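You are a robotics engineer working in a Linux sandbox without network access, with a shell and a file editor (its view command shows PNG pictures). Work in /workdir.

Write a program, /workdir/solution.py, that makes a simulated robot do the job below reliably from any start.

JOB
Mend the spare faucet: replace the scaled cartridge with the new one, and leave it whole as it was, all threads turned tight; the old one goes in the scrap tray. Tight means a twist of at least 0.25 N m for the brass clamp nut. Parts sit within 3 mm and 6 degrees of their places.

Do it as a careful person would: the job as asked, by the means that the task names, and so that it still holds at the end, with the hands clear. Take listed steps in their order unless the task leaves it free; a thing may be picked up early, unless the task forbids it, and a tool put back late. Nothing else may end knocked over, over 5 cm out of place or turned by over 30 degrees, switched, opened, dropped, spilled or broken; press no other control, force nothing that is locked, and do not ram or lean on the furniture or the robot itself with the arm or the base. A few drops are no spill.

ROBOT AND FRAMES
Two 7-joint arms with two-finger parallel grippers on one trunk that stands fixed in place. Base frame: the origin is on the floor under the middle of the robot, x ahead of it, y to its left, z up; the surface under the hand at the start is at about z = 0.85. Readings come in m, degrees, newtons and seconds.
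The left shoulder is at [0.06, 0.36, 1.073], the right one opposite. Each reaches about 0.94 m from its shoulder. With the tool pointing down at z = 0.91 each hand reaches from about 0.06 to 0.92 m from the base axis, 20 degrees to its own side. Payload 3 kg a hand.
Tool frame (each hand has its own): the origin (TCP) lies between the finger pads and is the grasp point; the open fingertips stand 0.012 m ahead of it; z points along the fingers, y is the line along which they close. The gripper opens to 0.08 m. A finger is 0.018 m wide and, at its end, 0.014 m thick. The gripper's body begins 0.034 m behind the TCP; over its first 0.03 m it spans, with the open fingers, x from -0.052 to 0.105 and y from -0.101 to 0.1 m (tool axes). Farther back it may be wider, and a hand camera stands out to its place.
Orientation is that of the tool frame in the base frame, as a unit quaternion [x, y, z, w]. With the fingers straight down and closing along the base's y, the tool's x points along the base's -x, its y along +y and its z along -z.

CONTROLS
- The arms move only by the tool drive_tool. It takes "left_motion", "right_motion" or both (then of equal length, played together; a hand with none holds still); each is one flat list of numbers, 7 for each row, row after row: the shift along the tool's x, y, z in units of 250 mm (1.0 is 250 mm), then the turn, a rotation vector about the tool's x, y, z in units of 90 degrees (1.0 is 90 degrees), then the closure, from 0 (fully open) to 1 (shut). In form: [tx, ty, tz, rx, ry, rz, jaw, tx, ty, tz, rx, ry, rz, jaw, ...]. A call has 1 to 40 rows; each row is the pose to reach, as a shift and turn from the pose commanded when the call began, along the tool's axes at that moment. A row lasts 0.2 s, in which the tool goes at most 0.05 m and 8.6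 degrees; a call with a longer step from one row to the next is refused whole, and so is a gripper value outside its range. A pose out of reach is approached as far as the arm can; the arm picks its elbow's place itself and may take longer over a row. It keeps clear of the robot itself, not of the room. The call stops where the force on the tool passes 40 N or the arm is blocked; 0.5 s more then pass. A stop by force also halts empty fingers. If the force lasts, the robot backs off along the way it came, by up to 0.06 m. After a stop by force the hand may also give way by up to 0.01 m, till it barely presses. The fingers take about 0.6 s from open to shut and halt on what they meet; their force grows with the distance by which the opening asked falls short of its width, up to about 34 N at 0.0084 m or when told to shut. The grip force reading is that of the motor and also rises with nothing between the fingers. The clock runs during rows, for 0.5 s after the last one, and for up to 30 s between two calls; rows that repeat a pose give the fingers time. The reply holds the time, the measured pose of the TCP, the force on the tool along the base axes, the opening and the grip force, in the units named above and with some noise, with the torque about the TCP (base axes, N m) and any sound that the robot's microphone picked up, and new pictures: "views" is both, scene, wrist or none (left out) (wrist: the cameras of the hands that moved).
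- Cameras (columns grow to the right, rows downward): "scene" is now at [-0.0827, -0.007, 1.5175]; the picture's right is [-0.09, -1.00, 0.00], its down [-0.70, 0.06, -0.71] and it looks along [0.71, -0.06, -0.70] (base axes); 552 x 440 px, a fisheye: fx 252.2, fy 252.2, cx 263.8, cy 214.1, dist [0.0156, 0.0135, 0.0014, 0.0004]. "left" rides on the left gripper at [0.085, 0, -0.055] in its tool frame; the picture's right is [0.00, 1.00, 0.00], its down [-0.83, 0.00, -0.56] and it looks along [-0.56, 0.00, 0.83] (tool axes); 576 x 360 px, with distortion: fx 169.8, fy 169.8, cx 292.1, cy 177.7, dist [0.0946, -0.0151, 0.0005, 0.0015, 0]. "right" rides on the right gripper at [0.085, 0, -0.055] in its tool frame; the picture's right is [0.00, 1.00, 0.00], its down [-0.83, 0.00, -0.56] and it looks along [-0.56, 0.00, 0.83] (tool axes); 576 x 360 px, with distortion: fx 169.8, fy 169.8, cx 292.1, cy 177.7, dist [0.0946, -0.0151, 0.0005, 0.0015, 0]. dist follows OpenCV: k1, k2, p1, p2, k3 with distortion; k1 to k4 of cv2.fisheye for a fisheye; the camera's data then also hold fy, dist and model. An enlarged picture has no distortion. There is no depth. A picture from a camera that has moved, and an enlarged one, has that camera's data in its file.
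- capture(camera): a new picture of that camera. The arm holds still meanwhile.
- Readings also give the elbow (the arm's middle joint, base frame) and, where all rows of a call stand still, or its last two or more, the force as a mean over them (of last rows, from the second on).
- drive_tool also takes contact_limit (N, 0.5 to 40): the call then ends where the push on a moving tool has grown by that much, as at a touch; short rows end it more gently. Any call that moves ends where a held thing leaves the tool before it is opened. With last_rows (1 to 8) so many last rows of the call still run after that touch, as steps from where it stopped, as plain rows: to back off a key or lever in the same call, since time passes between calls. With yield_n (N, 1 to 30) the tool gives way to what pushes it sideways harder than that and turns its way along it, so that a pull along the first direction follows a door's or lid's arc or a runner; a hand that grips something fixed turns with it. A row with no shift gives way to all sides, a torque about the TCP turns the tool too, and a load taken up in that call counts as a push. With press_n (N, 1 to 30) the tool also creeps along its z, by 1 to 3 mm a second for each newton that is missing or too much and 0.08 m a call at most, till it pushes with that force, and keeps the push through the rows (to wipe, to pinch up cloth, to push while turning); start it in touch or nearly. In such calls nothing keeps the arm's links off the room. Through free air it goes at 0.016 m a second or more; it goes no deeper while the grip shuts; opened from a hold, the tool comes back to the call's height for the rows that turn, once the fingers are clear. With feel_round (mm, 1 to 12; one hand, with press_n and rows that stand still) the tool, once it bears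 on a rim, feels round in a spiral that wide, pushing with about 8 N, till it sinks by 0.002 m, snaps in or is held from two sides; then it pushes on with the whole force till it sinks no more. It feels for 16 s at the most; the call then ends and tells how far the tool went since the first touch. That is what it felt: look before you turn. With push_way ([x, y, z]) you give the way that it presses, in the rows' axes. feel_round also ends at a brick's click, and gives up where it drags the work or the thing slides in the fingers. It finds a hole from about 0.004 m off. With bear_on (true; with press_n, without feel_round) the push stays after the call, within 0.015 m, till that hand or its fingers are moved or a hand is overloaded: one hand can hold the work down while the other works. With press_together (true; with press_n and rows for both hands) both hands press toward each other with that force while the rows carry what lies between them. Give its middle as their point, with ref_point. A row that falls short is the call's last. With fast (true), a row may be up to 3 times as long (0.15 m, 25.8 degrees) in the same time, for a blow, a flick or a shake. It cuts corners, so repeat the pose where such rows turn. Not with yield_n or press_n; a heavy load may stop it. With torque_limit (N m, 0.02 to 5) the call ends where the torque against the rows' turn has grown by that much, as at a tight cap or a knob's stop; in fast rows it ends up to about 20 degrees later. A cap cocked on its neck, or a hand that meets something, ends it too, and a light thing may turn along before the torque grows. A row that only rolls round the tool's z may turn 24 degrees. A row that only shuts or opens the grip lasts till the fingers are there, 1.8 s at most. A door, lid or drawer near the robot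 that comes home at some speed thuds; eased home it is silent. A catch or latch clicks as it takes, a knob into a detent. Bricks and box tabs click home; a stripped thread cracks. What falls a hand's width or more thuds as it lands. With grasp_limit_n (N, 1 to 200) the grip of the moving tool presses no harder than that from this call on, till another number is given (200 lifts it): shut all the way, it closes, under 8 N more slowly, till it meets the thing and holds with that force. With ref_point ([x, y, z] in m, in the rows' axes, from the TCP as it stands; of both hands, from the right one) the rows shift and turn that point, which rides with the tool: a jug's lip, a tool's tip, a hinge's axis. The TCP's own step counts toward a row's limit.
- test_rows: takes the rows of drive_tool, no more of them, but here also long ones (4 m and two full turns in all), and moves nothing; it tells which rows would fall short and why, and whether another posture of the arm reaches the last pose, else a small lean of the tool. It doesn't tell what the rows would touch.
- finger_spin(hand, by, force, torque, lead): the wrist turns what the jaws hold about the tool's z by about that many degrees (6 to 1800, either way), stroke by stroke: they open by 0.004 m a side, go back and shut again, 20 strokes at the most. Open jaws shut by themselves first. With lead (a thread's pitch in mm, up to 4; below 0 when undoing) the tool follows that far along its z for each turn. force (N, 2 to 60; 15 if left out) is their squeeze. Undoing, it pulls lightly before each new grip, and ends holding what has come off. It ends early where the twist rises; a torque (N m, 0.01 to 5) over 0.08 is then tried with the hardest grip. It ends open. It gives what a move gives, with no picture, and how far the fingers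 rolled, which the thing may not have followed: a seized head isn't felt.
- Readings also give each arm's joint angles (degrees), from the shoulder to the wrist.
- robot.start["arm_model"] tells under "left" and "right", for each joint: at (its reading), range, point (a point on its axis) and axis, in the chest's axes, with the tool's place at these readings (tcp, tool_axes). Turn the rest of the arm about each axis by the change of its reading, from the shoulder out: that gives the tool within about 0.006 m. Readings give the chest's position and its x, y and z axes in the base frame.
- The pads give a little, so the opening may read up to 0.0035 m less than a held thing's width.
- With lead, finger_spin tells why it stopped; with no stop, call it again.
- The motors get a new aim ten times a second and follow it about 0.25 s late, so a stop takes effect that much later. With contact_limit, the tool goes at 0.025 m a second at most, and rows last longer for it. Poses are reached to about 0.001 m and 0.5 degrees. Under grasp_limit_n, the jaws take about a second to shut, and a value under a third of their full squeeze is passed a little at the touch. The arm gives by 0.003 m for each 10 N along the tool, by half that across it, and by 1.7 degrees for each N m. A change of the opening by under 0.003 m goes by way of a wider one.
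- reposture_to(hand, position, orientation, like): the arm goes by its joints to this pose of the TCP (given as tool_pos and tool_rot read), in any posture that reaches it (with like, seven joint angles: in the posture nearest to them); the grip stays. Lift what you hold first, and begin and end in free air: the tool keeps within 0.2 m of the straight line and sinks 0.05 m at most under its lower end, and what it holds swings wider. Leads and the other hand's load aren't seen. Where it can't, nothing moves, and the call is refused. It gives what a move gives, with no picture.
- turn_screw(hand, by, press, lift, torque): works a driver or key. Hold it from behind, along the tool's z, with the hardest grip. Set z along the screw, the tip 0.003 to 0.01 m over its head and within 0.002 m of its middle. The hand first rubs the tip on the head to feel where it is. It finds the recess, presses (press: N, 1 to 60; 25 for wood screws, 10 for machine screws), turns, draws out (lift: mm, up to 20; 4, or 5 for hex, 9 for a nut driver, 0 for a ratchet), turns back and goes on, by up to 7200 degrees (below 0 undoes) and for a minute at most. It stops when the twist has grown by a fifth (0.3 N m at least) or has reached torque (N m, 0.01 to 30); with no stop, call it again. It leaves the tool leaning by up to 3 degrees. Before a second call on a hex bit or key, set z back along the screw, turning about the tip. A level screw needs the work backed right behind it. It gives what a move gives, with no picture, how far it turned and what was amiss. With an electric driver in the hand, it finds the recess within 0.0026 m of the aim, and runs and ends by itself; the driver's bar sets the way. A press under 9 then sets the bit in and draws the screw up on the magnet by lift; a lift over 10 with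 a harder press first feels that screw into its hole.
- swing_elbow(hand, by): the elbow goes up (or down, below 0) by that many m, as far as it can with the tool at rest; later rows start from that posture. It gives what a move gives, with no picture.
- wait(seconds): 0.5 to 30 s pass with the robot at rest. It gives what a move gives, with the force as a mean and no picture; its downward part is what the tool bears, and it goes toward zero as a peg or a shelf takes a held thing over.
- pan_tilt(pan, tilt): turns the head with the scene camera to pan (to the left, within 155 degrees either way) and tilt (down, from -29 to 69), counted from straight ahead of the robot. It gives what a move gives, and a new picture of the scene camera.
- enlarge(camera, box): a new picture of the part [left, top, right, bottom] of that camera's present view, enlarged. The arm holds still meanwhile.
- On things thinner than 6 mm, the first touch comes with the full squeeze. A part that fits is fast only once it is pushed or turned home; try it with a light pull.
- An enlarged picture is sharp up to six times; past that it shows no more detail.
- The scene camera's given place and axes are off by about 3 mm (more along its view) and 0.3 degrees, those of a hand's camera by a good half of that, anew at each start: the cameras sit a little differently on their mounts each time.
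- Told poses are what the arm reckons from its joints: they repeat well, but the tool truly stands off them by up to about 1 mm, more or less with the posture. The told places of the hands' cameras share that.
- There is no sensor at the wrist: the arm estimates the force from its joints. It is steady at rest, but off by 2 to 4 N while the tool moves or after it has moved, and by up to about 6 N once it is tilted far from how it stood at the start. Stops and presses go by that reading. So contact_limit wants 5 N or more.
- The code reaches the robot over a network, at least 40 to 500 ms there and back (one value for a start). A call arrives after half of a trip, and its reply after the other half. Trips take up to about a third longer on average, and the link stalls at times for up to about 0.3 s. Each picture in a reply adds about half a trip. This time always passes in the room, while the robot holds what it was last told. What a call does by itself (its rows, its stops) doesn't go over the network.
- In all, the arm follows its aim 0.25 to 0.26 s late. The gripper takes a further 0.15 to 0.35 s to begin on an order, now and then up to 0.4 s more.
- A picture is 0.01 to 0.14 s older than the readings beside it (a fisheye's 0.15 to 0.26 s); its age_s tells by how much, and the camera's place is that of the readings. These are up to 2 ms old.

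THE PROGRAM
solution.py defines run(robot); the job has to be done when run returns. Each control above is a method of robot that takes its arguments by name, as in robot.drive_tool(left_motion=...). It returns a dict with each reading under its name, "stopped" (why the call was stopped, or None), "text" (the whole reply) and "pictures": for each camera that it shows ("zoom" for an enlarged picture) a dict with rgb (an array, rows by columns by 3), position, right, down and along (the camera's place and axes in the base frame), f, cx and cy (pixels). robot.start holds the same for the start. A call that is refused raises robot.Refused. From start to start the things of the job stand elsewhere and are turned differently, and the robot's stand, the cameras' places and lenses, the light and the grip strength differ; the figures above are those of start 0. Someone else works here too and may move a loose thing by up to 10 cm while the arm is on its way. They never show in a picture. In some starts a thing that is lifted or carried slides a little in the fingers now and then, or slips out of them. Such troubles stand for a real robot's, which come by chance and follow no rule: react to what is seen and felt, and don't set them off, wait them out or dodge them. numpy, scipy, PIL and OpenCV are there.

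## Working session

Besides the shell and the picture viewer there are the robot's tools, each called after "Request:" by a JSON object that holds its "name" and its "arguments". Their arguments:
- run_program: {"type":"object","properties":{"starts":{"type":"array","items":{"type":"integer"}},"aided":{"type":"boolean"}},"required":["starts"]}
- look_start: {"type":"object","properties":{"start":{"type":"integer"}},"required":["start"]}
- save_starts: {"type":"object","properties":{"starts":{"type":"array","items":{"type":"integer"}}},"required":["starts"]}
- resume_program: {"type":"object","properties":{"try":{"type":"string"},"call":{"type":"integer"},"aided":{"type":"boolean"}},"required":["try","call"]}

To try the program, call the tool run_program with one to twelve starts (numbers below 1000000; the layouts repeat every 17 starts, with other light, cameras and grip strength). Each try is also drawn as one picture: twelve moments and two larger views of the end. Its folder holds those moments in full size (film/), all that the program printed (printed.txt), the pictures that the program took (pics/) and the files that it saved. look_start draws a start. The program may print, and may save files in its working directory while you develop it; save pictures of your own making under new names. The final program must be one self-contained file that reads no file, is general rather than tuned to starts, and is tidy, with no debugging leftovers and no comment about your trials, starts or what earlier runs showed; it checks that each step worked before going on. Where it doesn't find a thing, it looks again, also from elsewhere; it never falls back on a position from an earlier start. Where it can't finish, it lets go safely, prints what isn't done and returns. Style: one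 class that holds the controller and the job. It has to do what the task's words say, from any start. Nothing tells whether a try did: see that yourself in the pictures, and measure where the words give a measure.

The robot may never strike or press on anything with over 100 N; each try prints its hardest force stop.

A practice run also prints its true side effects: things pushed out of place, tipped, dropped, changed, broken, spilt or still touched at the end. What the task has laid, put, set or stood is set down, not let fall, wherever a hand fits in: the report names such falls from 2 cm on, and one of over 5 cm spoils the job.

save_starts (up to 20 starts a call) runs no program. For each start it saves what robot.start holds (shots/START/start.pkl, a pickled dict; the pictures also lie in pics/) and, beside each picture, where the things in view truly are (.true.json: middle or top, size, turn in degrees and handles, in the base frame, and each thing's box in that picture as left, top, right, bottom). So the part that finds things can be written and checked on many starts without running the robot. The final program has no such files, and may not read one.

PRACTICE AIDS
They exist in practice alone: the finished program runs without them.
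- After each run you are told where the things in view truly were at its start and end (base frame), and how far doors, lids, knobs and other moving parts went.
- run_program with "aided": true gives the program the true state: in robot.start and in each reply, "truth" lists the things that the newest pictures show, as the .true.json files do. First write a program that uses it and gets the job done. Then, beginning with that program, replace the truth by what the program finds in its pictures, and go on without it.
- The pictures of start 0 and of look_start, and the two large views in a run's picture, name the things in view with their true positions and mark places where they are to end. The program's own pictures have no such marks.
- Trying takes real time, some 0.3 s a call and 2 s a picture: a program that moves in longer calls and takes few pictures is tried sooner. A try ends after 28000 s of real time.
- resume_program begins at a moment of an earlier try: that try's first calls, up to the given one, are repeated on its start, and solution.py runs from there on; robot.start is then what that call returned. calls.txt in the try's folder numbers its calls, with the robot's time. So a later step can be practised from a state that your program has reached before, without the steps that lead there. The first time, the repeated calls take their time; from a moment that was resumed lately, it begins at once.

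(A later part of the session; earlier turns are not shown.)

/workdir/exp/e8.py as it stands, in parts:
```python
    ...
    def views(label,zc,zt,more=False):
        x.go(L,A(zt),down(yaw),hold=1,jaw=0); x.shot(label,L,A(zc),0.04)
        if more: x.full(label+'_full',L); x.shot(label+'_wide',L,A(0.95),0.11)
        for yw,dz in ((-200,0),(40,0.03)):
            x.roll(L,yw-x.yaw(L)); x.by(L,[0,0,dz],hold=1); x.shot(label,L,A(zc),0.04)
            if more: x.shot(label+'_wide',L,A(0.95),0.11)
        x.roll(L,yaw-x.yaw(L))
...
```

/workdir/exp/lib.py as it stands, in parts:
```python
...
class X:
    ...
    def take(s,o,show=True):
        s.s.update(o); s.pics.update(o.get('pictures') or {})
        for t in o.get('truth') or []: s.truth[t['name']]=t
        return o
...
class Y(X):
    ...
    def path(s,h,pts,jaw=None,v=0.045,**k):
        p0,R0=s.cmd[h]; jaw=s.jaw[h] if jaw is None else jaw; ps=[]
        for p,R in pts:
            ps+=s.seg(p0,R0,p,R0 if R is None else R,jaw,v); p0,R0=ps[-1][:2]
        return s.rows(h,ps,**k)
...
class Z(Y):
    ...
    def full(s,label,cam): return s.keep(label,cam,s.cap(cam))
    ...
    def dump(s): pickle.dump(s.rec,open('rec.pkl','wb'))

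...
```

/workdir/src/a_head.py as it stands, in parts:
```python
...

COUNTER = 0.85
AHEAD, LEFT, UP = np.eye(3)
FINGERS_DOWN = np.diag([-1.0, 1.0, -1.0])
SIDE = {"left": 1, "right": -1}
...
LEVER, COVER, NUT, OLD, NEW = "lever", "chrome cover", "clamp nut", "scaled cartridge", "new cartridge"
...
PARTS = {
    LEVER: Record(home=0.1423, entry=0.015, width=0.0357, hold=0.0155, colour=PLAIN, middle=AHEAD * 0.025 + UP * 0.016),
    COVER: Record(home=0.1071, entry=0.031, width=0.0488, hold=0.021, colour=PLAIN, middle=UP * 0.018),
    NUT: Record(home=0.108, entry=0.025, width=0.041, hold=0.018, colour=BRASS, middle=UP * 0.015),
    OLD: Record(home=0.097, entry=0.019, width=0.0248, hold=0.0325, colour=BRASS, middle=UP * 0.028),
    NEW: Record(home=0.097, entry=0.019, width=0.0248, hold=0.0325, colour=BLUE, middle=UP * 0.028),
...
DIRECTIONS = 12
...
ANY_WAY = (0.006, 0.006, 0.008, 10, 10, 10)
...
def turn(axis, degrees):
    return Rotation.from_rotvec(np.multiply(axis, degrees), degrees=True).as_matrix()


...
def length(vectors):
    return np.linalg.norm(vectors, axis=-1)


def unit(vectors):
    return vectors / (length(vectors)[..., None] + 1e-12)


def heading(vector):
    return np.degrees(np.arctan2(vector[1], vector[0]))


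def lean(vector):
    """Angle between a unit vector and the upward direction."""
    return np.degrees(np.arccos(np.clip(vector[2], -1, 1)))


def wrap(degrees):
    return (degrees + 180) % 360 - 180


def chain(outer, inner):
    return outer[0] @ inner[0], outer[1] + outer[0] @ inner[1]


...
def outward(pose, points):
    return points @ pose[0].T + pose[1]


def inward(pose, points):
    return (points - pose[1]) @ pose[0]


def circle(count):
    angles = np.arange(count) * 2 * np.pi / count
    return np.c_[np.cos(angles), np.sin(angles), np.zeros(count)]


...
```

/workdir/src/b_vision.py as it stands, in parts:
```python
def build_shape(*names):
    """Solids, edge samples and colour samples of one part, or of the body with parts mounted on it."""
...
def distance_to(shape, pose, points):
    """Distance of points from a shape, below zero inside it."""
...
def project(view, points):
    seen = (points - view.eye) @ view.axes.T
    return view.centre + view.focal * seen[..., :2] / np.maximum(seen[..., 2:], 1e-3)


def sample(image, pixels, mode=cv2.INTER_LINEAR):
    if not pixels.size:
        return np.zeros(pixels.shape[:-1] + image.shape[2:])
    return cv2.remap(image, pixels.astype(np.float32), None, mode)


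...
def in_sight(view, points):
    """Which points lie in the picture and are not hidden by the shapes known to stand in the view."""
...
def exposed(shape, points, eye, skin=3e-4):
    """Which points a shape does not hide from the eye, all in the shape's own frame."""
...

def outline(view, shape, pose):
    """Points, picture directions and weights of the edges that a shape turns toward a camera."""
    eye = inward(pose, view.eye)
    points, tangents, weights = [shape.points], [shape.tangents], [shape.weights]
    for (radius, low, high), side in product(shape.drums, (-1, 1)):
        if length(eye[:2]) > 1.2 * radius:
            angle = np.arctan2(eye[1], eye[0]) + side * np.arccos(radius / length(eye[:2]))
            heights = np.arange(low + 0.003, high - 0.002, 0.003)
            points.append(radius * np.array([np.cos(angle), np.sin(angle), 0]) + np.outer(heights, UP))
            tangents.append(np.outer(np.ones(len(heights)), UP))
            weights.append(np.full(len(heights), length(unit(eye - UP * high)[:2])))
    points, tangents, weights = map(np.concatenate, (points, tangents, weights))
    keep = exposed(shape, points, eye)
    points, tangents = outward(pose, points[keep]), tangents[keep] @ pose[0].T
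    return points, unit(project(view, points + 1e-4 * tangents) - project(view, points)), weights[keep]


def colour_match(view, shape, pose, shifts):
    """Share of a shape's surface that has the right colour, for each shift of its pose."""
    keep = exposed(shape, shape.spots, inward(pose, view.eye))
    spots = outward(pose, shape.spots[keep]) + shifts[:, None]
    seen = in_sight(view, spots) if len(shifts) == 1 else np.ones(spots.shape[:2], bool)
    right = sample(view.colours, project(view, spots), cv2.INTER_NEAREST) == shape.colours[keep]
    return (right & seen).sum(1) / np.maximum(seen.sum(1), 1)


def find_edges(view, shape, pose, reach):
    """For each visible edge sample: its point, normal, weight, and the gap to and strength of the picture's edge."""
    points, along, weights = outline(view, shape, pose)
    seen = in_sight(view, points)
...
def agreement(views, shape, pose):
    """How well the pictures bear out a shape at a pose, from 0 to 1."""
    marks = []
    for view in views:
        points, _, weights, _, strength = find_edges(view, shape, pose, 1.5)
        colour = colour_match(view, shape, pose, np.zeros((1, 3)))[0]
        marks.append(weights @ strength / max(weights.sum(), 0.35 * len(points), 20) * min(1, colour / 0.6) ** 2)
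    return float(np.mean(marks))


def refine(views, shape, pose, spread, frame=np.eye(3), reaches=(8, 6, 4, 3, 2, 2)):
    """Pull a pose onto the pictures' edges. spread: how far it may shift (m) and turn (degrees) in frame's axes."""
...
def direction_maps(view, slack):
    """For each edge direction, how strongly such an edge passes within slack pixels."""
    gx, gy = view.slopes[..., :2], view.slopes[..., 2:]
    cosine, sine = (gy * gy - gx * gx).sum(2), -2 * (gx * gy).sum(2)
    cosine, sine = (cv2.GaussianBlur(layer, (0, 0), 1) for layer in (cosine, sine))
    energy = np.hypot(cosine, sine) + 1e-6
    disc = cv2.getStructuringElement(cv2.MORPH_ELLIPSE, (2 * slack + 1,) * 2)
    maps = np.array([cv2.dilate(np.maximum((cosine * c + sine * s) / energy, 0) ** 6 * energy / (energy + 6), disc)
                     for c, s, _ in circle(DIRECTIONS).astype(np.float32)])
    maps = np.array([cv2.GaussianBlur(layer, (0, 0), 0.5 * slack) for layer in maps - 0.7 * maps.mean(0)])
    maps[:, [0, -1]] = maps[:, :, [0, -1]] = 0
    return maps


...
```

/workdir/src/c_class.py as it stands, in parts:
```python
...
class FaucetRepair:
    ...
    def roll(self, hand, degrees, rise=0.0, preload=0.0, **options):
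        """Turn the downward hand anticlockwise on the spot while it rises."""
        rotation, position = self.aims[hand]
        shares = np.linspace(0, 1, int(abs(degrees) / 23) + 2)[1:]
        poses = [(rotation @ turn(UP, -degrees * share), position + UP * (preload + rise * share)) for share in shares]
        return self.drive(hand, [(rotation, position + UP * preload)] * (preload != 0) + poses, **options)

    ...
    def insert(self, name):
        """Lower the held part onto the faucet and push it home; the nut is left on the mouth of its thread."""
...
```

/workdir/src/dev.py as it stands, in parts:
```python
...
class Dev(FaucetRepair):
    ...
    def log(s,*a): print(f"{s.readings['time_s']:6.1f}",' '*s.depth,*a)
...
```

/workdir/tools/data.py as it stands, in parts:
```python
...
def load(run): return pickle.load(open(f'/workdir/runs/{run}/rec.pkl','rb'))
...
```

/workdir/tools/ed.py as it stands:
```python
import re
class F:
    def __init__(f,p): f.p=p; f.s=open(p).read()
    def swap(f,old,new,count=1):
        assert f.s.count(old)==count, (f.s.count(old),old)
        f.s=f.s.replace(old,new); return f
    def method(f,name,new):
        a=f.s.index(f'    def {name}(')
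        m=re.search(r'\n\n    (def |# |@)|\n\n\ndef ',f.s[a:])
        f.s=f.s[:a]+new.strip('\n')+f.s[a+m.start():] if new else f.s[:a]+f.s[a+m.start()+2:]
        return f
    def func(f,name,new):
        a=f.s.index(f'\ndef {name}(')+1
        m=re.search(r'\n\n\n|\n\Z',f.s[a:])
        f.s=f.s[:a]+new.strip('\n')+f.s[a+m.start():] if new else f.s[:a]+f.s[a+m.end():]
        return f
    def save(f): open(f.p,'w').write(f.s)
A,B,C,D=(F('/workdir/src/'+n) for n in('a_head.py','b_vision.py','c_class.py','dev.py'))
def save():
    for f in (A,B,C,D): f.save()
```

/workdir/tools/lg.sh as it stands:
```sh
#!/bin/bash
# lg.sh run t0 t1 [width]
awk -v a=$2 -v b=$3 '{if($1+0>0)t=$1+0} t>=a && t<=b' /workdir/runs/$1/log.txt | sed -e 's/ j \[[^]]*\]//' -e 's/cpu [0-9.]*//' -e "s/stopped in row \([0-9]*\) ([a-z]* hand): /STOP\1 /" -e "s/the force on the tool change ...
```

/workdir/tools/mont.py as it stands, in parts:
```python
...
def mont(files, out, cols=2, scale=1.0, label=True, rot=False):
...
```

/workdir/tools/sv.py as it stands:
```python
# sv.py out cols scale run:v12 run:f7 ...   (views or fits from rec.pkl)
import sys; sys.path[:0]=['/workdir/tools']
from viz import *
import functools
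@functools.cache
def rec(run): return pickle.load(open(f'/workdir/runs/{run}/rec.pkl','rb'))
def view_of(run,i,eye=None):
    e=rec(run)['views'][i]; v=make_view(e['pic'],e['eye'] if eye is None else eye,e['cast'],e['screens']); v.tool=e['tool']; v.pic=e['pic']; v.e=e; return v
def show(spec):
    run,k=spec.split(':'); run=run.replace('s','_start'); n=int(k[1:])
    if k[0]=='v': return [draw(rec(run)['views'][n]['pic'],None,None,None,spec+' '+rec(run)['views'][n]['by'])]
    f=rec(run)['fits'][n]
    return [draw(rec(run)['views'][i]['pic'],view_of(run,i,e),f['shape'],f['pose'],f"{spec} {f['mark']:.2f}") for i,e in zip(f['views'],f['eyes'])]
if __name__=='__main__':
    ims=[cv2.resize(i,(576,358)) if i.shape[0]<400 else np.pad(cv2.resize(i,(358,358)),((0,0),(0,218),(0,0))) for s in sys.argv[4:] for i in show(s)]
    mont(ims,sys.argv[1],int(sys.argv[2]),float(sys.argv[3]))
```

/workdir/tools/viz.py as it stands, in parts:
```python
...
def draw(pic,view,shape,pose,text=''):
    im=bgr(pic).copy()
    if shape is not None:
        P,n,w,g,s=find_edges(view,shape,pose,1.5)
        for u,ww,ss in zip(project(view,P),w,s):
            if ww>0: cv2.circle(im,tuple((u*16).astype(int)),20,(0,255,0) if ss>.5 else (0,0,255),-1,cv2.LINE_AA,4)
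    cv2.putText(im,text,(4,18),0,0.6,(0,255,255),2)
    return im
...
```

```bash
cd /workdir; tools/lg.sh 018_start14 545 585 190 | grep -v "fit#"; grep -n "268\b" runs/018_start14/calls.txt | cut -c1-600 | head -3; awk '$1=="538.4" || $1=="535.2"' runs/018_start14/log.txt | grep drive | cut -c1-260; grep -h -A7 "> unscrew" runs/017_start1/log.txt runs/018_start4/log.txt | cut -c1-170 | head -20
```

```text
 546.2 . 272 drive l 5 [ 633.7 138.3 1055.7] y17.6 t0.3 F [0.9, 0.0, 1.6] Tz 0.08 w 0.0798 0.0 
 547.9 . 274 drive l 5 [ 633.5 138.7 1055.6] y-83.4 t0.4 F [1.5, -0.3, 1.2] Tz 0.12 w 0.0798 0.1 
 547.9 > find_faucet
 558.2 . 275 drive l 14 [ 550.2 78.7 1199.6] y0.0 t15.2 F [1.9, 1.1, 1.1] Tz 0.16 w 0.0798 0.1 
 561.8 . 279 drive l 6 [ 620.4 107.4 1129.8] y-0.1 t0.4 F [0.9, -0.1, 1.5] Tz 0.1 w 0.0798 0.0 
 561.8 < find_faucet 
 564.8 . 281 drive l 9 [ 662.5 141.3 1056.4] y-56.7 t0.3 F [0.2, -0.8, 0.8] Tz 0.0 w 0.0798 0.1 
 566.5 . 283 drive l 5 [ 662.6 141.1 1056.2] y-157.0 t0.4 F [0.1, 1.0, 1.1] Tz 0.09 w 0.0798 0.0 
 568.3 . 285 drive l 5 [ 662.4 140.8 1055.9] y-56.4 t0.3 F [0.6, -0.5, 0.0] Tz 0.13 w 0.0798 0.1 
 568.3 < inspect clamp nut [661.8 142.2 962. ] lean 0.4@-56 x@-55.5 TRUE [662. 142. 977.] tilt 0 yaw -18.0 z [0.962, 0.991]
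 568.3 > pull_off clamp nut [661.8 142.2 962. ] lean 0.4@-56 x@-55.5
 570.0 . 286 drive l 3 [ 662.4 142.2 1020.3] y-55.9 t0.3 F [1.4, -1.1, 0.9] Tz 0.05 w 0.0607 0.0 
 572.8 . 287 drive l 11 {cl: 8} [662.7 141.7 979.6] y-55.9 t0.3 F [0.3, 1.0, 2.0] Tz -0.01 w 0.0607 0.1 
 572.8 > unscrew [661.8 142.2 962. ] lean 0.4@-56 x@-55.5
 574.8 . 288 drive l 7 [662. 142.1 980.2] y151.0 t0.2 F [-0.2, 0.9, -0.3] Tz 0.21 w 0.0607 0.2 
 575.6 . 289 drive l 1 [662. 142.1 980.4] y151.6 t0.2 F [-0.3, 0.7, -0.2] Tz 0.12 w 0.0607 0.1 
 577.3 . 290 drive l 1 [661.9 141.8 980.4] y151.6 t0.2 F [0.0, 0.6, 0.0] Tz 0.13 w 0.0403 35.0 
 580.7 . 291 drive l 14 [662.3 141.4 982.4] y77.7 t0.2 F [1.6, -0.7, -0.6] Tz 0.22 w 0.0403 35.0 
 582.7 . 292 drive l 7 {cl: 8} [662.2 141.5 994. ] y77.4 t0.1 F [1.5, -1.6, -0.6] Tz 0.14 w 0.0403 34.4 
 582.7 < unscrew 
 584.3 . 293 drive l 5 [ 662.4 141.8 1050.3] y77.4 t0.1 F [0.6, -0.8, 0.3] Tz 0.13 w 0.0403 34.7 
 584.3 < in_hand True [-0.4 0.2 18. ] lean 1.3@-168 x@152.8 
 584.3 < pull_off clamp nut TRUE [ 663. 142. 1047.] tilt 0 yaw -92.0 z [1.032, 1.061]
 584.3 > set_down left
 584.3 < plan_set_down ([572. 40. 850.], 40, 0) 
 584.3 > lower left [572. 40. 850.] 40 0
131:131 268.6 s drive_tool
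268:268 538.4 s drive_tool
 535.2     . 267 drive l 1  [632.9 139.3 979.9] y148.9 t0.1 F [2.2, -2.9, 0.7] Tz 0.19 w 0.0403 34.9 j [11, 17, 11, 110, -4, 53, -187] 
 538.4     . 268 drive l 14  [631.6 138.8 981.1] y21.8 t0.2 F [-2.8, -0.2, 0.2] Tz 0.07 w 0.0 26.8 j [36, 17, -16, 110, 6, 54, 39] stopped in row 13 (left hand): the held thing left the tool; the commanded pose is now the measured one
 195.9    > unscrew [737.3 132.  957.6] lean 0.1@15 x@-72.2
 198.2     . 101 drive l 7  [738.  131.6 975.5] y143.6 t0.5 F [-0.5, 0.6, -0.3] Tz -0.01 w 0.0609 0.1 j [-12, 43, 42, 82, -30, 67, -182] 
 199.2     . 102 drive l 1  [737.9 131.8 975.4] y144.1 t0.4 F [-1.4, 0.3, -0.6] Tz -0.05 w 0.0609 0.0 j [-12, 42, 42, 82, -30, 67, -182] 
 201.2     . 103 drive l 1  [737.9 131.7 975.4] y144.3 t0.3 F [0.2, -0.2, 0.0] Tz -0.06 w 0.0409 28.3 j [-12, 43, 42, 82, -30, 67, -182] 
 204.9     . 104 drive l 14  [736.8 131.7 976.6] y67.2 t0.2 F [-4.1, 0.9, -5.4] Tz -0.14 w 0.0409 28.2 j [22, 35, -5, 83, 3, 63, 84] 
 206.6     . 105 drive l 1  [736.9 131.7 976.8] y67.2 t0.2 F [0.4, 1.7, -0.8] Tz -0.03 w 0.0589 0.0 j [22, 35, -5, 83, 3, 63, 84] 
 209.8     . 106 drive l 12  [737.9 131.1 978.7] y151.4 t0.3 F [-0.9, 1.1, -0.5] Tz -0.15 w 0.0589 0.0 j [-10, 41, 39, 82, -27, 67, -176] 
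 210.9     . 107 drive l 1  [738.2 131.7 977.2] y151.6 t0.4 F [-0.4, -0.3, -0.2] Tz -0.05 w 0.0589 0.1 j [-10, 41, 39, 82, -27, 66, -176] 
--
 418.2    > unscrew [667.5 149.4 957.8] lean 0.2@124 x@-90.9
 420.1     . 206 drive l 6  [667.3 149.1 975.9] y146.3 t0.2 F [2.2, 0.3, -1.1] Tz 0.1 w 0.0605 0.1 j [-5, 24, 27, 103, -13, 56, -186] 
 421.1     . 207 drive l 1  [667.3 149.3 975.8] y146.8 t0.2 F [0.9, -1.0, -1.5] Tz 0.08 w 0.0605 0.0 j [-5, 24, 27, 103, -13, 56, -186] 
 423.1     . 208 drive l 1  [667.4 149.6 975.8] y146.8 t0.2 F [-0.9, 0.8, -0.7] Tz 0.04 w 0.0411 30.9 j [-5, 24, 27, 103, -13, 56, -186] 
 426.7     . 209 drive l 14  [667.5 149.5 977. ] y73.7 t0.1 F [3.3, -1.5, -7.5] Tz -0.01 w 0.0411 30.9 j [30, 22, -12, 103, 5, 55, 90] 
 427.9     . 210 drive l 1  [668.  149.6 978.3] y73.7 t0.1 F [1.2, 0.0, -1.5] Tz 0.08 w 0.0591 0.1 j [30, 22, -12, 103, 5, 55, 90] 
 431.4     . 211 drive l 13  [667.9 149.8 978.4] y152.7 t0.2 F [1.7, -0.1, 0.4] Tz 0.22 w 0.0591 0.1 j [-5, 24, 27, 103, -12, 56, -180] 
 432.3     . 212 drive l 1  [667.7 149.3 977.2] y153.1 t0.2 F [2.0, -0.8, -1.9] Tz 0.02 w 0.0591 0.1 j [-5, 24, 27, 103, -12, 56, -180] 
```

```bash
cd /workdir; cp -r src /tmp/src_018
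cat tools/viz.py | head -30; cat > /tmp/e.py <<'E'
import sys; sys.path.insert(0,'/workdir/tools')
from ed import *
B.func('outline','''
def outline(view, shape, pose):
    """Points, picture directions and weights of the edges that a shape turns toward a camera.

    Samples that fall on the same spot of the picture share their weight.
    """
    eye = inward(pose, view.eye)
    points, tangents, weights = [shape.points], [shape.tangents], [shape.weights]
    for (radius, low, high), side in product(shape.drums, (-1, 1)):
        if length(eye[:2]) > 1.2 * radius:
            angle = np.arctan2(eye[1], eye[0]) + side * np.arccos(radius / length(eye[:2]))
            heights = np.arange(low + 0.003, high - 0.002, 0.003)
            points.append(radius * np.array([np.cos(angle), np.sin(angle), 0]) + np.outer(heights, UP))
            tangents.append(np.outer(np.ones(len(heights)), UP))
            weights.append(np.full(len(heights), length(unit(eye - UP * high)[:2])))
    points, tangents, weights = map(np.concatenate, (points, tangents, weights))
    keep = exposed(shape, points, eye)
    points, tangents = outward(pose, points[keep]), tangents[keep] @ pose[0].T
    pixels = project(view, points)
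    cells = np.floor(pixels * length(eye - shape.points[0]) / (0.0014 * view.focal)) @ [1, 1e4]
    _, cell, crowds = np.unique(cells, return_inverse=True, return_counts=True)
    return points, unit(project(view, points + 1e-4 * tangents) - pixels), weights[keep] / crowds[cell]
''')
B.func('search','''
def disc(radius, pitch, levels=(0,)):
    """Points that fill a level disc, on each of the levels."""
    steps = np.arange(-int(radius / pitch), int(radius / pitch) + 1) * pitch
    return np.array([point for point in product(steps, steps, levels) if length(point[:2]) <= radius + 1e-6])


def likeliest(views, shape, poses, shifts, pitch, count):
    """Those of the poses, each tried with all the shifts, whose outlines and colours match the views best."""
    marks = np.zeros((len(poses), len(shifts)))
    for view in views:
        middle = outward(poses[0], np.median(shape.points, axis=0))
        slack = max(1, round(0.4 * pitch * view.focal / length(middle - view.eye)))
        if slack not in view.maps:
            view.maps[slack] = direction_maps(view, slack)
        maps = view.maps[slack]
        for mark, pose in zip(marks, poses):
            points, along, weights = (values[::round(pitch / 0.0021)] for values in outline(view, shape, pose))
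            layers = np.round(heading(along.T) * DIRECTIONS / 180).astype(int) % DIRECTIONS
            hits = maps.take(layers * view.colours.size + shifted_pixels(view, points, shifts))
            mark += hits @ weights / max(weights.sum(), 10)
            keep = np.flatnonzero(exposed(shape, shape.spots, inward(pose, view.eye)))[::round(pitch / 0.0021)]
            colours = view.colours.take(shifted_pixels(view, outward(pose, shape.spots[keep]), shifts))
            mark += 0.4 * (colours == shape.colours[keep]).sum(1) / max(len(keep), 1)
    for _ in range(count):
        which, where = np.unravel_index(marks.argmax(), marks.shape)
        marks[which, length(shifts - shifts[where]) < 1.8 * pitch] = -np.inf
        yield poses[which][0], poses[which][1] + shifts[where]


def search(views, shape, poses, radius, spread, frame=np.eye(3), pitch=0.002, tries=6, levels=(0,)):
    """Best (agreement, pose) of a shape near any of the poses, shifted over a disc round frame's third axis."""
    guesses = likeliest(views, shape, poses, disc(radius, pitch, levels) @ frame.T, pitch, tries)
    fits = [refine(views, shape, guess, spread, frame) for guess in guesses]
    return max(((agreement(views, shape, pose), pose) for pose in fits), key=itemgetter(0))


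def tumbled(name, pose, most, step):
    """A part's pose turned about its middle in every way, by steps up to an angle."""
    angles = np.arange(-(most // step), most // step + 1) * step
    rotations = [turn(way, 1) for way in product(angles, angles, angles if name == LEVER else [0])
                 if length(way) <= most]
    return [chain(pose, (rotation, PARTS[name].middle - rotation @ PARTS[name].middle)) for rotation in rotations]


def hunt(views, name, shape, pose, most, radius, levels):
    """Best (agreement, pose) of a part that may have tumbled by up to an angle and moved within a stack of discs."""
    guesses = likeliest(views, shape, tumbled(name, pose, most, 18), disc(radius, 0.006, levels), 0.006, 30)
    return max((search(views, shape, tumbled(name, guess, 13, 6), 0.006, ANY_WAY, pitch=0.003, tries=1,
                       levels=np.arange(-2, 3) * 0.003) for guess in guesses), key=itemgetter(0))
''')
B.func('colour_match','''
def colour_match(view, shape, pose):
    """Share of a shape's visible surface that has the right colour."""
    spots = outward(pose, shape.spots)
    seen = exposed(shape, shape.spots, inward(pose, view.eye)) & in_sight(view, spots)
    right = sample(view.colours, project(view, spots[None]), cv2.INTER_NEAREST)[0] == shape.colours
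    return (right & seen).sum() / max(seen.sum(), 1)
''')
B.swap("colour = colour_match(view, shape, pose, np.zeros((1, 3)))[0]","colour = colour_match(view, shape, pose)")
B.swap('''def sample(image''','''def shifted_pixels(view, points, shifts):
    """Flat pixel indices of the points, a row for each shift."""
    x, y, z = ((view.axes @ (points - view.eye).T).astype(np.float32)[:, None]
               + (view.axes @ shifts.T).astype(np.float32)[..., None])
    height, width = view.colours.shape
    scale = view.focal / np.maximum(z, 1e-3)
    return ((y * scale + float(view.centre[1] + 0.5)).clip(0, height - 1).astype(np.int32) * width
            + (x * scale + float(view.centre[0] + 0.5)).clip(0, width - 1).astype(np.int32))


def sample(image''')
B.swap('''    disc = cv2.getStructuringElement(cv2.MORPH_ELLIPSE, (2 * slack + 1,) * 2)''','''    brush = cv2.getStructuringElement(cv2.MORPH_ELLIPSE, (2 * slack + 1,) * 2)''')
B.swap("(energy + 6), disc)","(energy + 6), brush)")
save()
E
python3 /tmp/e.py; nproc
cat > tools/t_hunt.py <<'E'
# offline: general hunt on the recorded examine views
import sys,re,glob,time; sys.path.insert(0,'/workdir/tools')
from sv import *
from multiprocessing import Pool
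cv2.setNumThreads(1)
TN={LEVER:'faucet lever',COVER:'chrome cover',NUT:'brass clamp nut',OLD:'scaled cartridge',NEW:'cartridge'}
def cases(pat):
    out=[]
    for f in sorted(glob.glob(f'/workdir/runs/{pat}*/log.txt')):
        run=f.split('/')[-2]; cur=None; seen=set()
        for l in open(f):
            m=re.search(r'> examine (.*) \[(.*)\]',l)
            if m: cur=[m[1],np.array(m[2].split(),float)/1e3,[]]
            m=re.search(r'fit#\d+ v\[(.*?)\]',l)
            if m and cur: cur[2]+= [int(i) for i in m[1].split(',') if int(i) not in cur[2]]
            if '< examine' in l and cur:
                m=re.search(r'TRUE \[(.*?)\] tilt (\d+)',l)
                if m and len(cur[2])>1:
                    t=np.array(m[1].split(),float)/1e3; near=length((t-cur[1])[:2])<.045
                    key=(cur[0],tuple(t) if near else tuple(np.round(cur[1][:2]/.06)))
                    if key not in seen: out.append((run,cur[0],cur[1],cur[2][:2],t,int(m[2]),near,'True' in l))
                    seen.add(key)
                cur=None
    return out
def one(c):
    run,name,spot,ids,t,tilt,near,was=c
    vs=[view_of(run,i) for i in ids]; sh=build_shape(name); t0=time.process_time()
    mark,p=hunt(vs,name,sh,(np.eye(3),np.r_[spot[:2],COUNTER]-PARTS[name].middle),180,.042,np.arange(0,.055,.006))
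    rec.cache_clear()
    return mark,p,time.process_time()-t0
if __name__=='__main__':
    cs=cases(sys.argv[1]); far=[c for c in cs if not c[6] and c[1] in(LEVER,COVER)]; cs=[c for c in cs if c[6]]+far[::2]
    print(len(cs))
    with Pool(int(sys.argv[2])) as P: rs=P.map(one,cs,1)
    pickle.dump((cs,rs),open('/tmp/hunt.pkl','wb'))
    for i,(c,(mark,p,dt)) in enumerate(zip(cs,rs)):
        err=length(outward(p,PARTS[c[1]].middle)-c[4])*1e3; ok=err<10 and abs(lean(p[0][:,2])-c[5])<8
        if c[6] and (not ok or mark<.58) or not c[6] and mark>.42: print(i,c[0],c[1],c[3],'near' if c[6] else 'far',c[7],f'{mark:.2f} err {err:.0f} lean {lean(p[0][:,2]):.0f}/{c[5]} cpu {dt:.0f}')
    print('near',sum(c[6] for c in cs),'cpu',{n:round(np.mean([r[2] for c,r in zip(cs,rs) if c[1]==n]),1) for n in {c[1] for c in cs}})
E
export OMP_NUM_THREADS=1 OPENBLAS_NUM_THREADS=1; time timeout 560 python3 tools/t_hunt.py 018 $(nproc)
```

```text
import sys; sys.path[:0]=['/workdir/tools']
from data import *
import time
np.set_printoptions(precision=2,suppress=True,linewidth=220)
exec(open('/workdir/src/a_head.py').read()+open('/workdir/src/b_vision.py').read())
def draw(pic,view,shape,pose,text=''):
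    im=bgr(pic).copy()
    if shape is not None:
        P,n,w,g,s=find_edges(view,shape,pose,1.5)
        for u,ww,ss in zip(project(view,P),w,s):
            if ww>0: cv2.circle(im,tuple((u*16).astype(int)),20,(0,255,0) if ss>.5 else (0,0,255),-1,cv2.LINE_AA,4)
    cv2.putText(im,text,(4,18),0,0.6,(0,255,255),2)
    return im
def fingers(tool,w):
    return [(chain(tool,(np.eye(3),np.array([0,s*(w/2+y),z]))),np.array(h)) for s in(-1,1) for y,z,h in((0.007,0,(.0105,.0085,.013)),(0.019,-.024,(.012,.014,.012)))]
2
101
0 018_start10 new cartridge [12, 13] near True 0.81 err 21 lean 179/0 cpu 2
10 018_start11 new cartridge [14, 15] near True 0.78 err 21 lean 179/0 cpu 2
11 018_start11 lever [23, 24] near True 0.53 err 69 lean 125/21 cpu 12
19 018_start13 new cartridge [12, 13] near True 0.75 err 20 lean 179/0 cpu 2
30 018_start13 scaled cartridge [120, 121] near True 0.85 err 22 lean 89/90 cpu 2
40 018_start14 new cartridge [12, 13] near True 0.76 err 21 lean 179/0 cpu 2
41 018_start14 lever [21, 22] near True 0.58 err 20 lean 111/21 cpu 13
49 018_start16 scaled cartridge [82, 83] near True 0.68 err 20 lean 179/0 cpu 2
61 018_start3 chrome cover [77, 78] near True 0.51 err 4 lean 176/0 cpu 2
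64 018_start3 new cartridge [181, 182] near False 0.54 err 6 lean 59/64 cpu 2
67 018_start3 lever [294, 295] near True 0.46 err 68 lean 50/89 cpu 12
72 018_start4 chrome cover [54, 55] near True 0.51 err 2 lean 176/0 cpu 2
85 018_start10 chrome cover [56, 57] far False 0.54 err 579 lean 69/141 cpu 2
86 018_start10 chrome cover [60, 61] far True 0.46 err 112 lean 151/141 cpu 2
88 018_start11 lever [318, 319] far False 0.44 err 226 lean 37/22 cpu 12
89 018_start14 chrome cover [70, 71] far False 0.56 err 396 lean 95/180 cpu 2
90 018_start14 chrome cover [75, 76] far True 0.58 err 361 lean 107/180 cpu 2
92 018_start16 chrome cover [134, 135] far False 0.73 err 1049 lean 108/180 cpu 2
93 018_start16 chrome cover [138, 139] far False 0.51 err 947 lean 109/180 cpu 2
94 018_start3 chrome cover [250, 251] far False 0.60 err 324 lean 129/92 cpu 2
98 018_start3 lever [306, 307] far False 0.65 err 597 lean 127/89 cpu 12
99 018_start4 lever [192, 193] far False 0.54 err 1229 lean 121/176 cpu 12
100 018_start4 lever [196, 197] far False 0.44 err 1185 lean 87/176 cpu 12
near 85 cpu {'new cartridge': np.float64(1.7), 'clamp nut': np.float64(1.9), 'chrome cover': np.float64(2.2), 'lever': np.float64(12.5), 'scaled cartridge': np.float64(1.7)}
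real	8m26.848s
user	8m16.557s
sys	0m4.216s
```

```bash
cd /workdir; cat > tools/sh.py <<'E'
import sys; sys.path.insert(0,'/workdir/tools')
from sv import *
cs,rs=pickle.load(open('/tmp/hunt.pkl','rb')); ims=[]
for i in map(int,sys.argv[1:]):
    c,r=cs[i],rs[i]
    for k in c[3]:
        v=view_of(c[0],k); ims.append(cv2.resize(draw(v.pic,v,build_shape(c[1]),r[1],f'{i} {agreement([v],build_shape(c[1]),r[1]):.2f}'),(576,358)))
mont(ims,'/workdir/v/a.png',4,0.62)
E
python3 tools/sh.py 11 41 85 89 90 92 94 98
```

```text
(no output)
```

View /workdir/v/a.png

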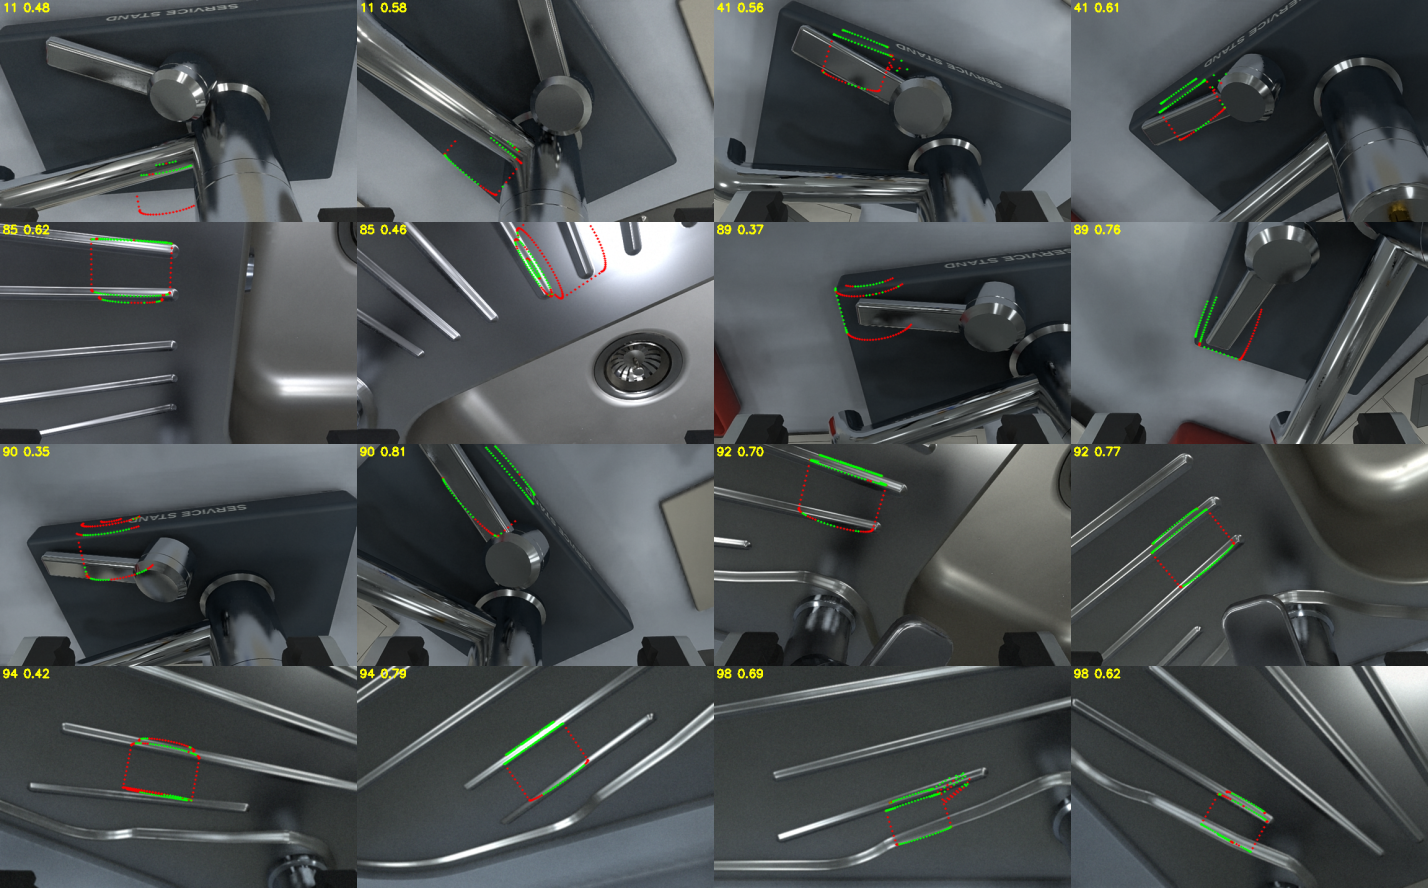

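```bash
cd /workdir; cat > /tmp/e.py <<'E'
import sys; sys.path.insert(0,'/workdir/tools')
from ed import *
B.swap('''turns toward a camera.

    Samples that fall on the same spot of the picture share their weight.
    """''','''turns toward a camera."""''')
B.swap('''    pixels = project(view, points)
    cells = np.floor(pixels * length(eye - shape.points[0]) / (0.0014 * view.focal)) @ [1, 1e4]
    _, cell, crowds = np.unique(cells, return_inverse=True, return_counts=True)
    return points, unit(project(view, points + 1e-4 * tangents) - pixels), weights[keep] / crowds[cell]
''','''    return points, unit(project(view, points + 1e-4 * tangents) - project(view, points)), weights[keep]


def direction_classes(ways):
    return np.round(heading(ways.T) * DIRECTIONS / 180).astype(int) % DIRECTIONS


def balanced(ways, weights):
    """Weights cut down where many edges run the same way, so that a few straight lines cannot pass for a part."""
    classes = direction_classes(ways)
    totals = np.bincount(classes, weights, DIRECTIONS)
    shares = (totals + np.roll(totals, 1) + np.roll(totals, -1)) / (weights.sum() + 1e-9)
    capped = weights / np.maximum(shares[classes], 0.3)
    return capped * weights.sum() / (capped.sum() + 1e-9)
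''')
B.swap('''        points, _, weights, _, strength = find_edges(view, shape, pose, 1.5)
        colour = colour_match(view, shape, pose)
        marks.append(weights @ strength / max(weights.sum(), 0.35 * len(points), 20) * min(1, colour / 0.6) ** 2)''',
'''        points, across, weights, _, strength = find_edges(view, shape, pose, 1.5)
        edges = balanced(across, weights) @ strength / max(weights.sum(), 0.35 * len(points), 20)
        marks.append(edges * min(1, colour_match(view, shape, pose) / 0.6) ** 2)''')
B.func('likeliest','''
def likeliest(views, shape, poses, shifts, pitch, count):
    """Distinct ones of the poses, each tried with all the shifts, whose outlines and colours match the views best."""
    rotations, positions = map(np.array, zip(*poses))
    positions = positions[:, None] + shifts
    marks = np.where(positions[..., 2] + (rotations[:, 2] @ shape.points.T).min(1)[:, None] < DEEPEST, -9.0, 0)
    thinned = slice(None, None, round(pitch / 0.0021))
    for view in views:
        middle = outward(poses[0], np.median(shape.points, axis=0)) + shifts.mean(0)
        slack = max(1, round(0.4 * pitch * view.focal / length(middle - view.eye)))
        if slack not in view.maps:
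            view.maps[slack] = direction_maps(view, slack)
        for mark, pose in zip(marks, poses):
            points, along, weights = (values[thinned] for values in outline(view, shape, pose))
            pixels = direction_classes(along) * view.colours.size + shifted_pixels(view, points, shifts)
            mark += view.maps[slack].take(pixels) @ balanced(along, weights) / max(weights.sum(), 10)
            facing = np.flatnonzero(exposed(shape, shape.spots, inward(pose, view.eye)))[thinned]
            colours = view.colours.take(shifted_pixels(view, outward(pose, shape.spots[facing]), shifts))
            mark += 0.4 * (colours == shape.colours[facing]).sum(1) / max(len(facing), 1)
    for _ in range(count):
        which, where = np.unravel_index(marks.argmax(), marks.shape)
        alike = length((rotations - rotations[which])[..., 0 if shape.bars else 2]) < 70 * pitch
        marks[alike[:, None] & (length(positions - positions[which, where]) < 1.8 * pitch)] = -np.inf
        yield rotations[which], positions[which, where]
''')
B.func('tumbled','''
def tumbled(name, pose, most, step):
    """A part's pose turned about its middle in every way, by steps up to an angle."""
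    leans = [turn(way, tilt) for tilt in range(0, most + 1, step)
             for way in circle(max(1, round(360 / step * np.sin(np.radians(tilt)))))]
    rolls = [turn(UP, roll) for roll in range(0, 360, step) if abs(wrap(roll)) <= most * (name == LEVER)]
    middle = PARTS[name].middle
    return [chain(pose, (one @ two, middle - one @ two @ middle)) for one, two in product(leans, rolls)]
''')
B.func('hunt','''
def hunt(views, name, shape, pose, most, shifts):
    """Best (agreement, pose) of a part that may have tumbled by up to an angle and moved by one of the shifts."""
    def gaps(points):
        return np.min([distance_to(*screen, points) for screen in views[0].screens], axis=0)

    shifts = shifts[gaps(outward(pose, PARTS[name].middle) + shifts) > 0.002]
    fits = [search(views, shape, tumbled(name, guess, 8, 8), 0.006, ANY_WAY, pitch=0.003, tries=1,
                   levels=np.arange(-2, 3) * 0.003)
            for guess in likeliest(views, shape, tumbled(name, pose, most, 18), shifts, 0.006, 50)]
    return max(((mark * (gaps(outward(fit, shape.points)).min() > -0.005), fit) for mark, fit in fits),
               key=itemgetter(0))
''')
A.swap("COUNTER = 0.85\n","COUNTER = 0.85\nDEEPEST = COUNTER - 0.019\n")
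save()
E
python3 /tmp/e.py; sed -i 's/180,.042,np.arange(0,.055,.006))/180,disc(.042,.006,np.arange(0,.055,.006)))/' tools/t_hunt.py
python3 - <<'E'
s=open('tools/t_hunt.py').read()
s=s.replace("    print(len(cs))\n","    if len(sys.argv)>3: cs=[cs[int(i)] for i in sys.argv[3:]]\n")
s=s.replace("if c[6] and (not ok","if len(sys.argv)>3 or c[6] and (not ok")
open('tools/t_hunt.py','w').write(s)
E
export OMP_NUM_THREADS=1 OPENBLAS_NUM_THREADS=1; time timeout 560 python3 tools/t_hunt.py 018 2 0 10 11 19 30 40 41 49 61 64 67 72 85 86 88 89 90 92 93 94 98 99
```

```text
0 018_start10 new cartridge [12, 13] near True 0.76 err 2 lean 0/0 cpu 2
1 018_start11 new cartridge [14, 15] near True 0.78 err 2 lean 0/0 cpu 2
2 018_start11 lever [23, 24] near True 0.75 err 5 lean 21/21 cpu 9
3 018_start13 new cartridge [12, 13] near True 0.77 err 2 lean 0/0 cpu 2
4 018_start13 scaled cartridge [120, 121] near True 0.79 err 2 lean 90/90 cpu 2
5 018_start14 new cartridge [12, 13] near True 0.81 err 2 lean 1/0 cpu 2
6 018_start14 lever [21, 22] near True 0.72 err 7 lean 22/21 cpu 11
7 018_start16 scaled cartridge [82, 83] near True 0.67 err 2 lean 1/0 cpu 2
8 018_start3 chrome cover [77, 78] near True 0.76 err 1 lean 0/0 cpu 3
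9 018_start3 new cartridge [181, 182] near False 0.55 err 3 lean 62/64 cpu 2
10 018_start3 lever [294, 295] near True 0.44 err 5 lean 92/89 cpu 11
11 018_start4 chrome cover [54, 55] near True 0.89 err 1 lean 0/0 cpu 3
12 018_start10 chrome cover [56, 57] far False 0.37 err 600 lean 115/141 cpu 3
13 018_start10 chrome cover [60, 61] far True 0.31 err 93 lean 50/141 cpu 3
14 018_start11 lever [318, 319] far False 0.42 err 190 lean 52/22 cpu 15
15 018_start14 chrome cover [70, 71] far False 0.37 err 364 lean 63/180 cpu 3
16 018_start14 chrome cover [75, 76] far True 0.37 err 321 lean 107/180 cpu 3
17 018_start16 chrome cover [134, 135] far False 0.52 err 1070 lean 106/180 cpu 3
18 018_start16 chrome cover [138, 139] far False 0.40 err 964 lean 109/180 cpu 3
19 018_start3 chrome cover [250, 251] far False 0.47 err 310 lean 51/92 cpu 3
20 018_start3 lever [306, 307] far False 0.49 err 589 lean 50/89 cpu 16
21 018_start4 lever [192, 193] far False 0.47 err 1219 lean 118/176 cpu 16
near 12 cpu {'scaled cartridge': np.float64(2.3), 'new cartridge': np.float64(2.2), 'chrome cover': np.float64(2.8), 'lever': np.float64(13.0)}
real	1m3.773s
user	1m58.345s
sys	0m4.781s
```

```bash
cd /workdir; cat > tools/t_marks.py <<'E'
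import sys,glob,collections; sys.path.insert(0,'/workdir/tools')
from sv import *
res=collections.defaultdict(list)
for run in [f.split('/')[-2] for p in sys.argv[1:] for f in sorted(glob.glob(f'/workdir/runs/{p}/rec.pkl'))]:
    r=rec(run); cache={}
    for n,f in enumerate(r['fits']):
        if len(f['args'][0])>400: continue
        vs=[]
        for i,e in zip(f['views'],f['eyes']):
            if i not in cache: cache[i]=view_of(run,i)
            cache[i].eye=e; vs.append(cache[i])
        by=vs[0].e['by']; body=len(f['shape'].bars)>1
        if body and by=='inspect':
            for v in vs: v.screens=v.e['screens'][:1]
        else:
            for v in vs: v.screens=list(v.e['screens'])
        if by=='examine': continue
        poses,radius,a,k=f['args']; m,p=search(vs,f['shape'],poses,radius,*a,**k)
        res[by+('B' if body else ''),f['mark']>.5].append((f['mark'],m,length(p[1]-f['pose'][1])*1e3,run[:3]+'s'+run[9:]+f':f{n}'))
    rec.cache_clear()
for k in sorted(res):
    a=np.array([x[:3] for x in res[k]]); w=res[k][a[:,1].argmin() if k[1] else a[:,1].argmax()][3]
    print(k,len(a),'old',np.percentile(a[:,0],[0,5,50,100]),'new',np.percentile(a[:,1],[0,5,50,100]),'shift',np.percentile(a[:,2],[90,100]),w,res[k][a[:,2].argmax()][3])
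E
export OMP_NUM_THREADS=1 OPENBLAS_NUM_THREADS=1; time python3 tools/t_marks.py '017_*' 016_start8 016_start13 016_start14 016_start3 016_start4 016_start16
```

```text
('calibrateB', False) 16 old [0.31 0.34 0.4  0.49] new [0.3  0.33 0.4  0.49] shift [0.   0.31] 016s8:f19 016s8:f34
('calibrateB', True) 176 old [0.52 0.57 0.79 0.88] new [0.51 0.56 0.78 0.88] shift [0.   0.08] 016s8:f2 017s12:f4
('confirm', False) 3 old [0.29 0.31 0.45 0.49] new [0.28 0.29 0.41 0.48] shift [1.43 1.79] 017s0:f14 017s15:f30
('confirm', True) 174 old [0.51 0.69 0.81 0.97] new [0.45 0.68 0.8  0.97] shift [0.09 2.77] 017s11:f62 017s11:f62
('find_faucetB', False) 39 old [0.13 0.13 0.19 0.49] new [0.13 0.14 0.19 0.49] shift [ 9.9  67.04] 016s8:f83 016s8:f48
('find_faucetB', True) 20 old [0.65 0.67 0.76 0.8 ] new [0.64 0.65 0.75 0.8 ] shift [1.19 1.59] 016s3:f0 017s1:f0
('in_hand', False) 17 old [0.29 0.38 0.43 0.46] new [0.33 0.35 0.38 0.43] shift [ 9.79 12.4 ] 016s14:f36 017s5:f81
('in_hand', True) 307 old [0.52 0.67 0.78 0.99] new [0.44 0.67 0.78 0.98] shift [ 0.06 18.34] 017s5:f71 017s5:f71
('insertB', True) 62 old [0.66 0.68 0.78 0.91] new [0.65 0.67 0.78 0.91] shift [0. 0.] 017s0:f55 017s0:f47
('inspect', False) 11 old [0.06 0.14 0.26 0.28] new [0.05 0.13 0.26 0.27] shift [5.07 5.76] 016s8:f73 017s5:f65
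('inspect', True) 131 old [0.54 0.65 0.79 0.94] new [0.53 0.64 0.79 0.94] shift [0.13 1.66] 017s5:f45 017s0:f51
('inspectB', False) 90 old [0.33 0.36 0.42 0.49] new [0.33 0.36 0.42 0.49] shift [0. 0.] 016s3:f64 017s0:f23
('inspectB', True) 194 old [0.51 0.54 0.76 0.88] new [0.51 0.54 0.76 0.88] shift [0. 0.] 017s10:f29 017s0:f17
real	3m18.090s
user	3m13.240s
sys	0m1.358s
```

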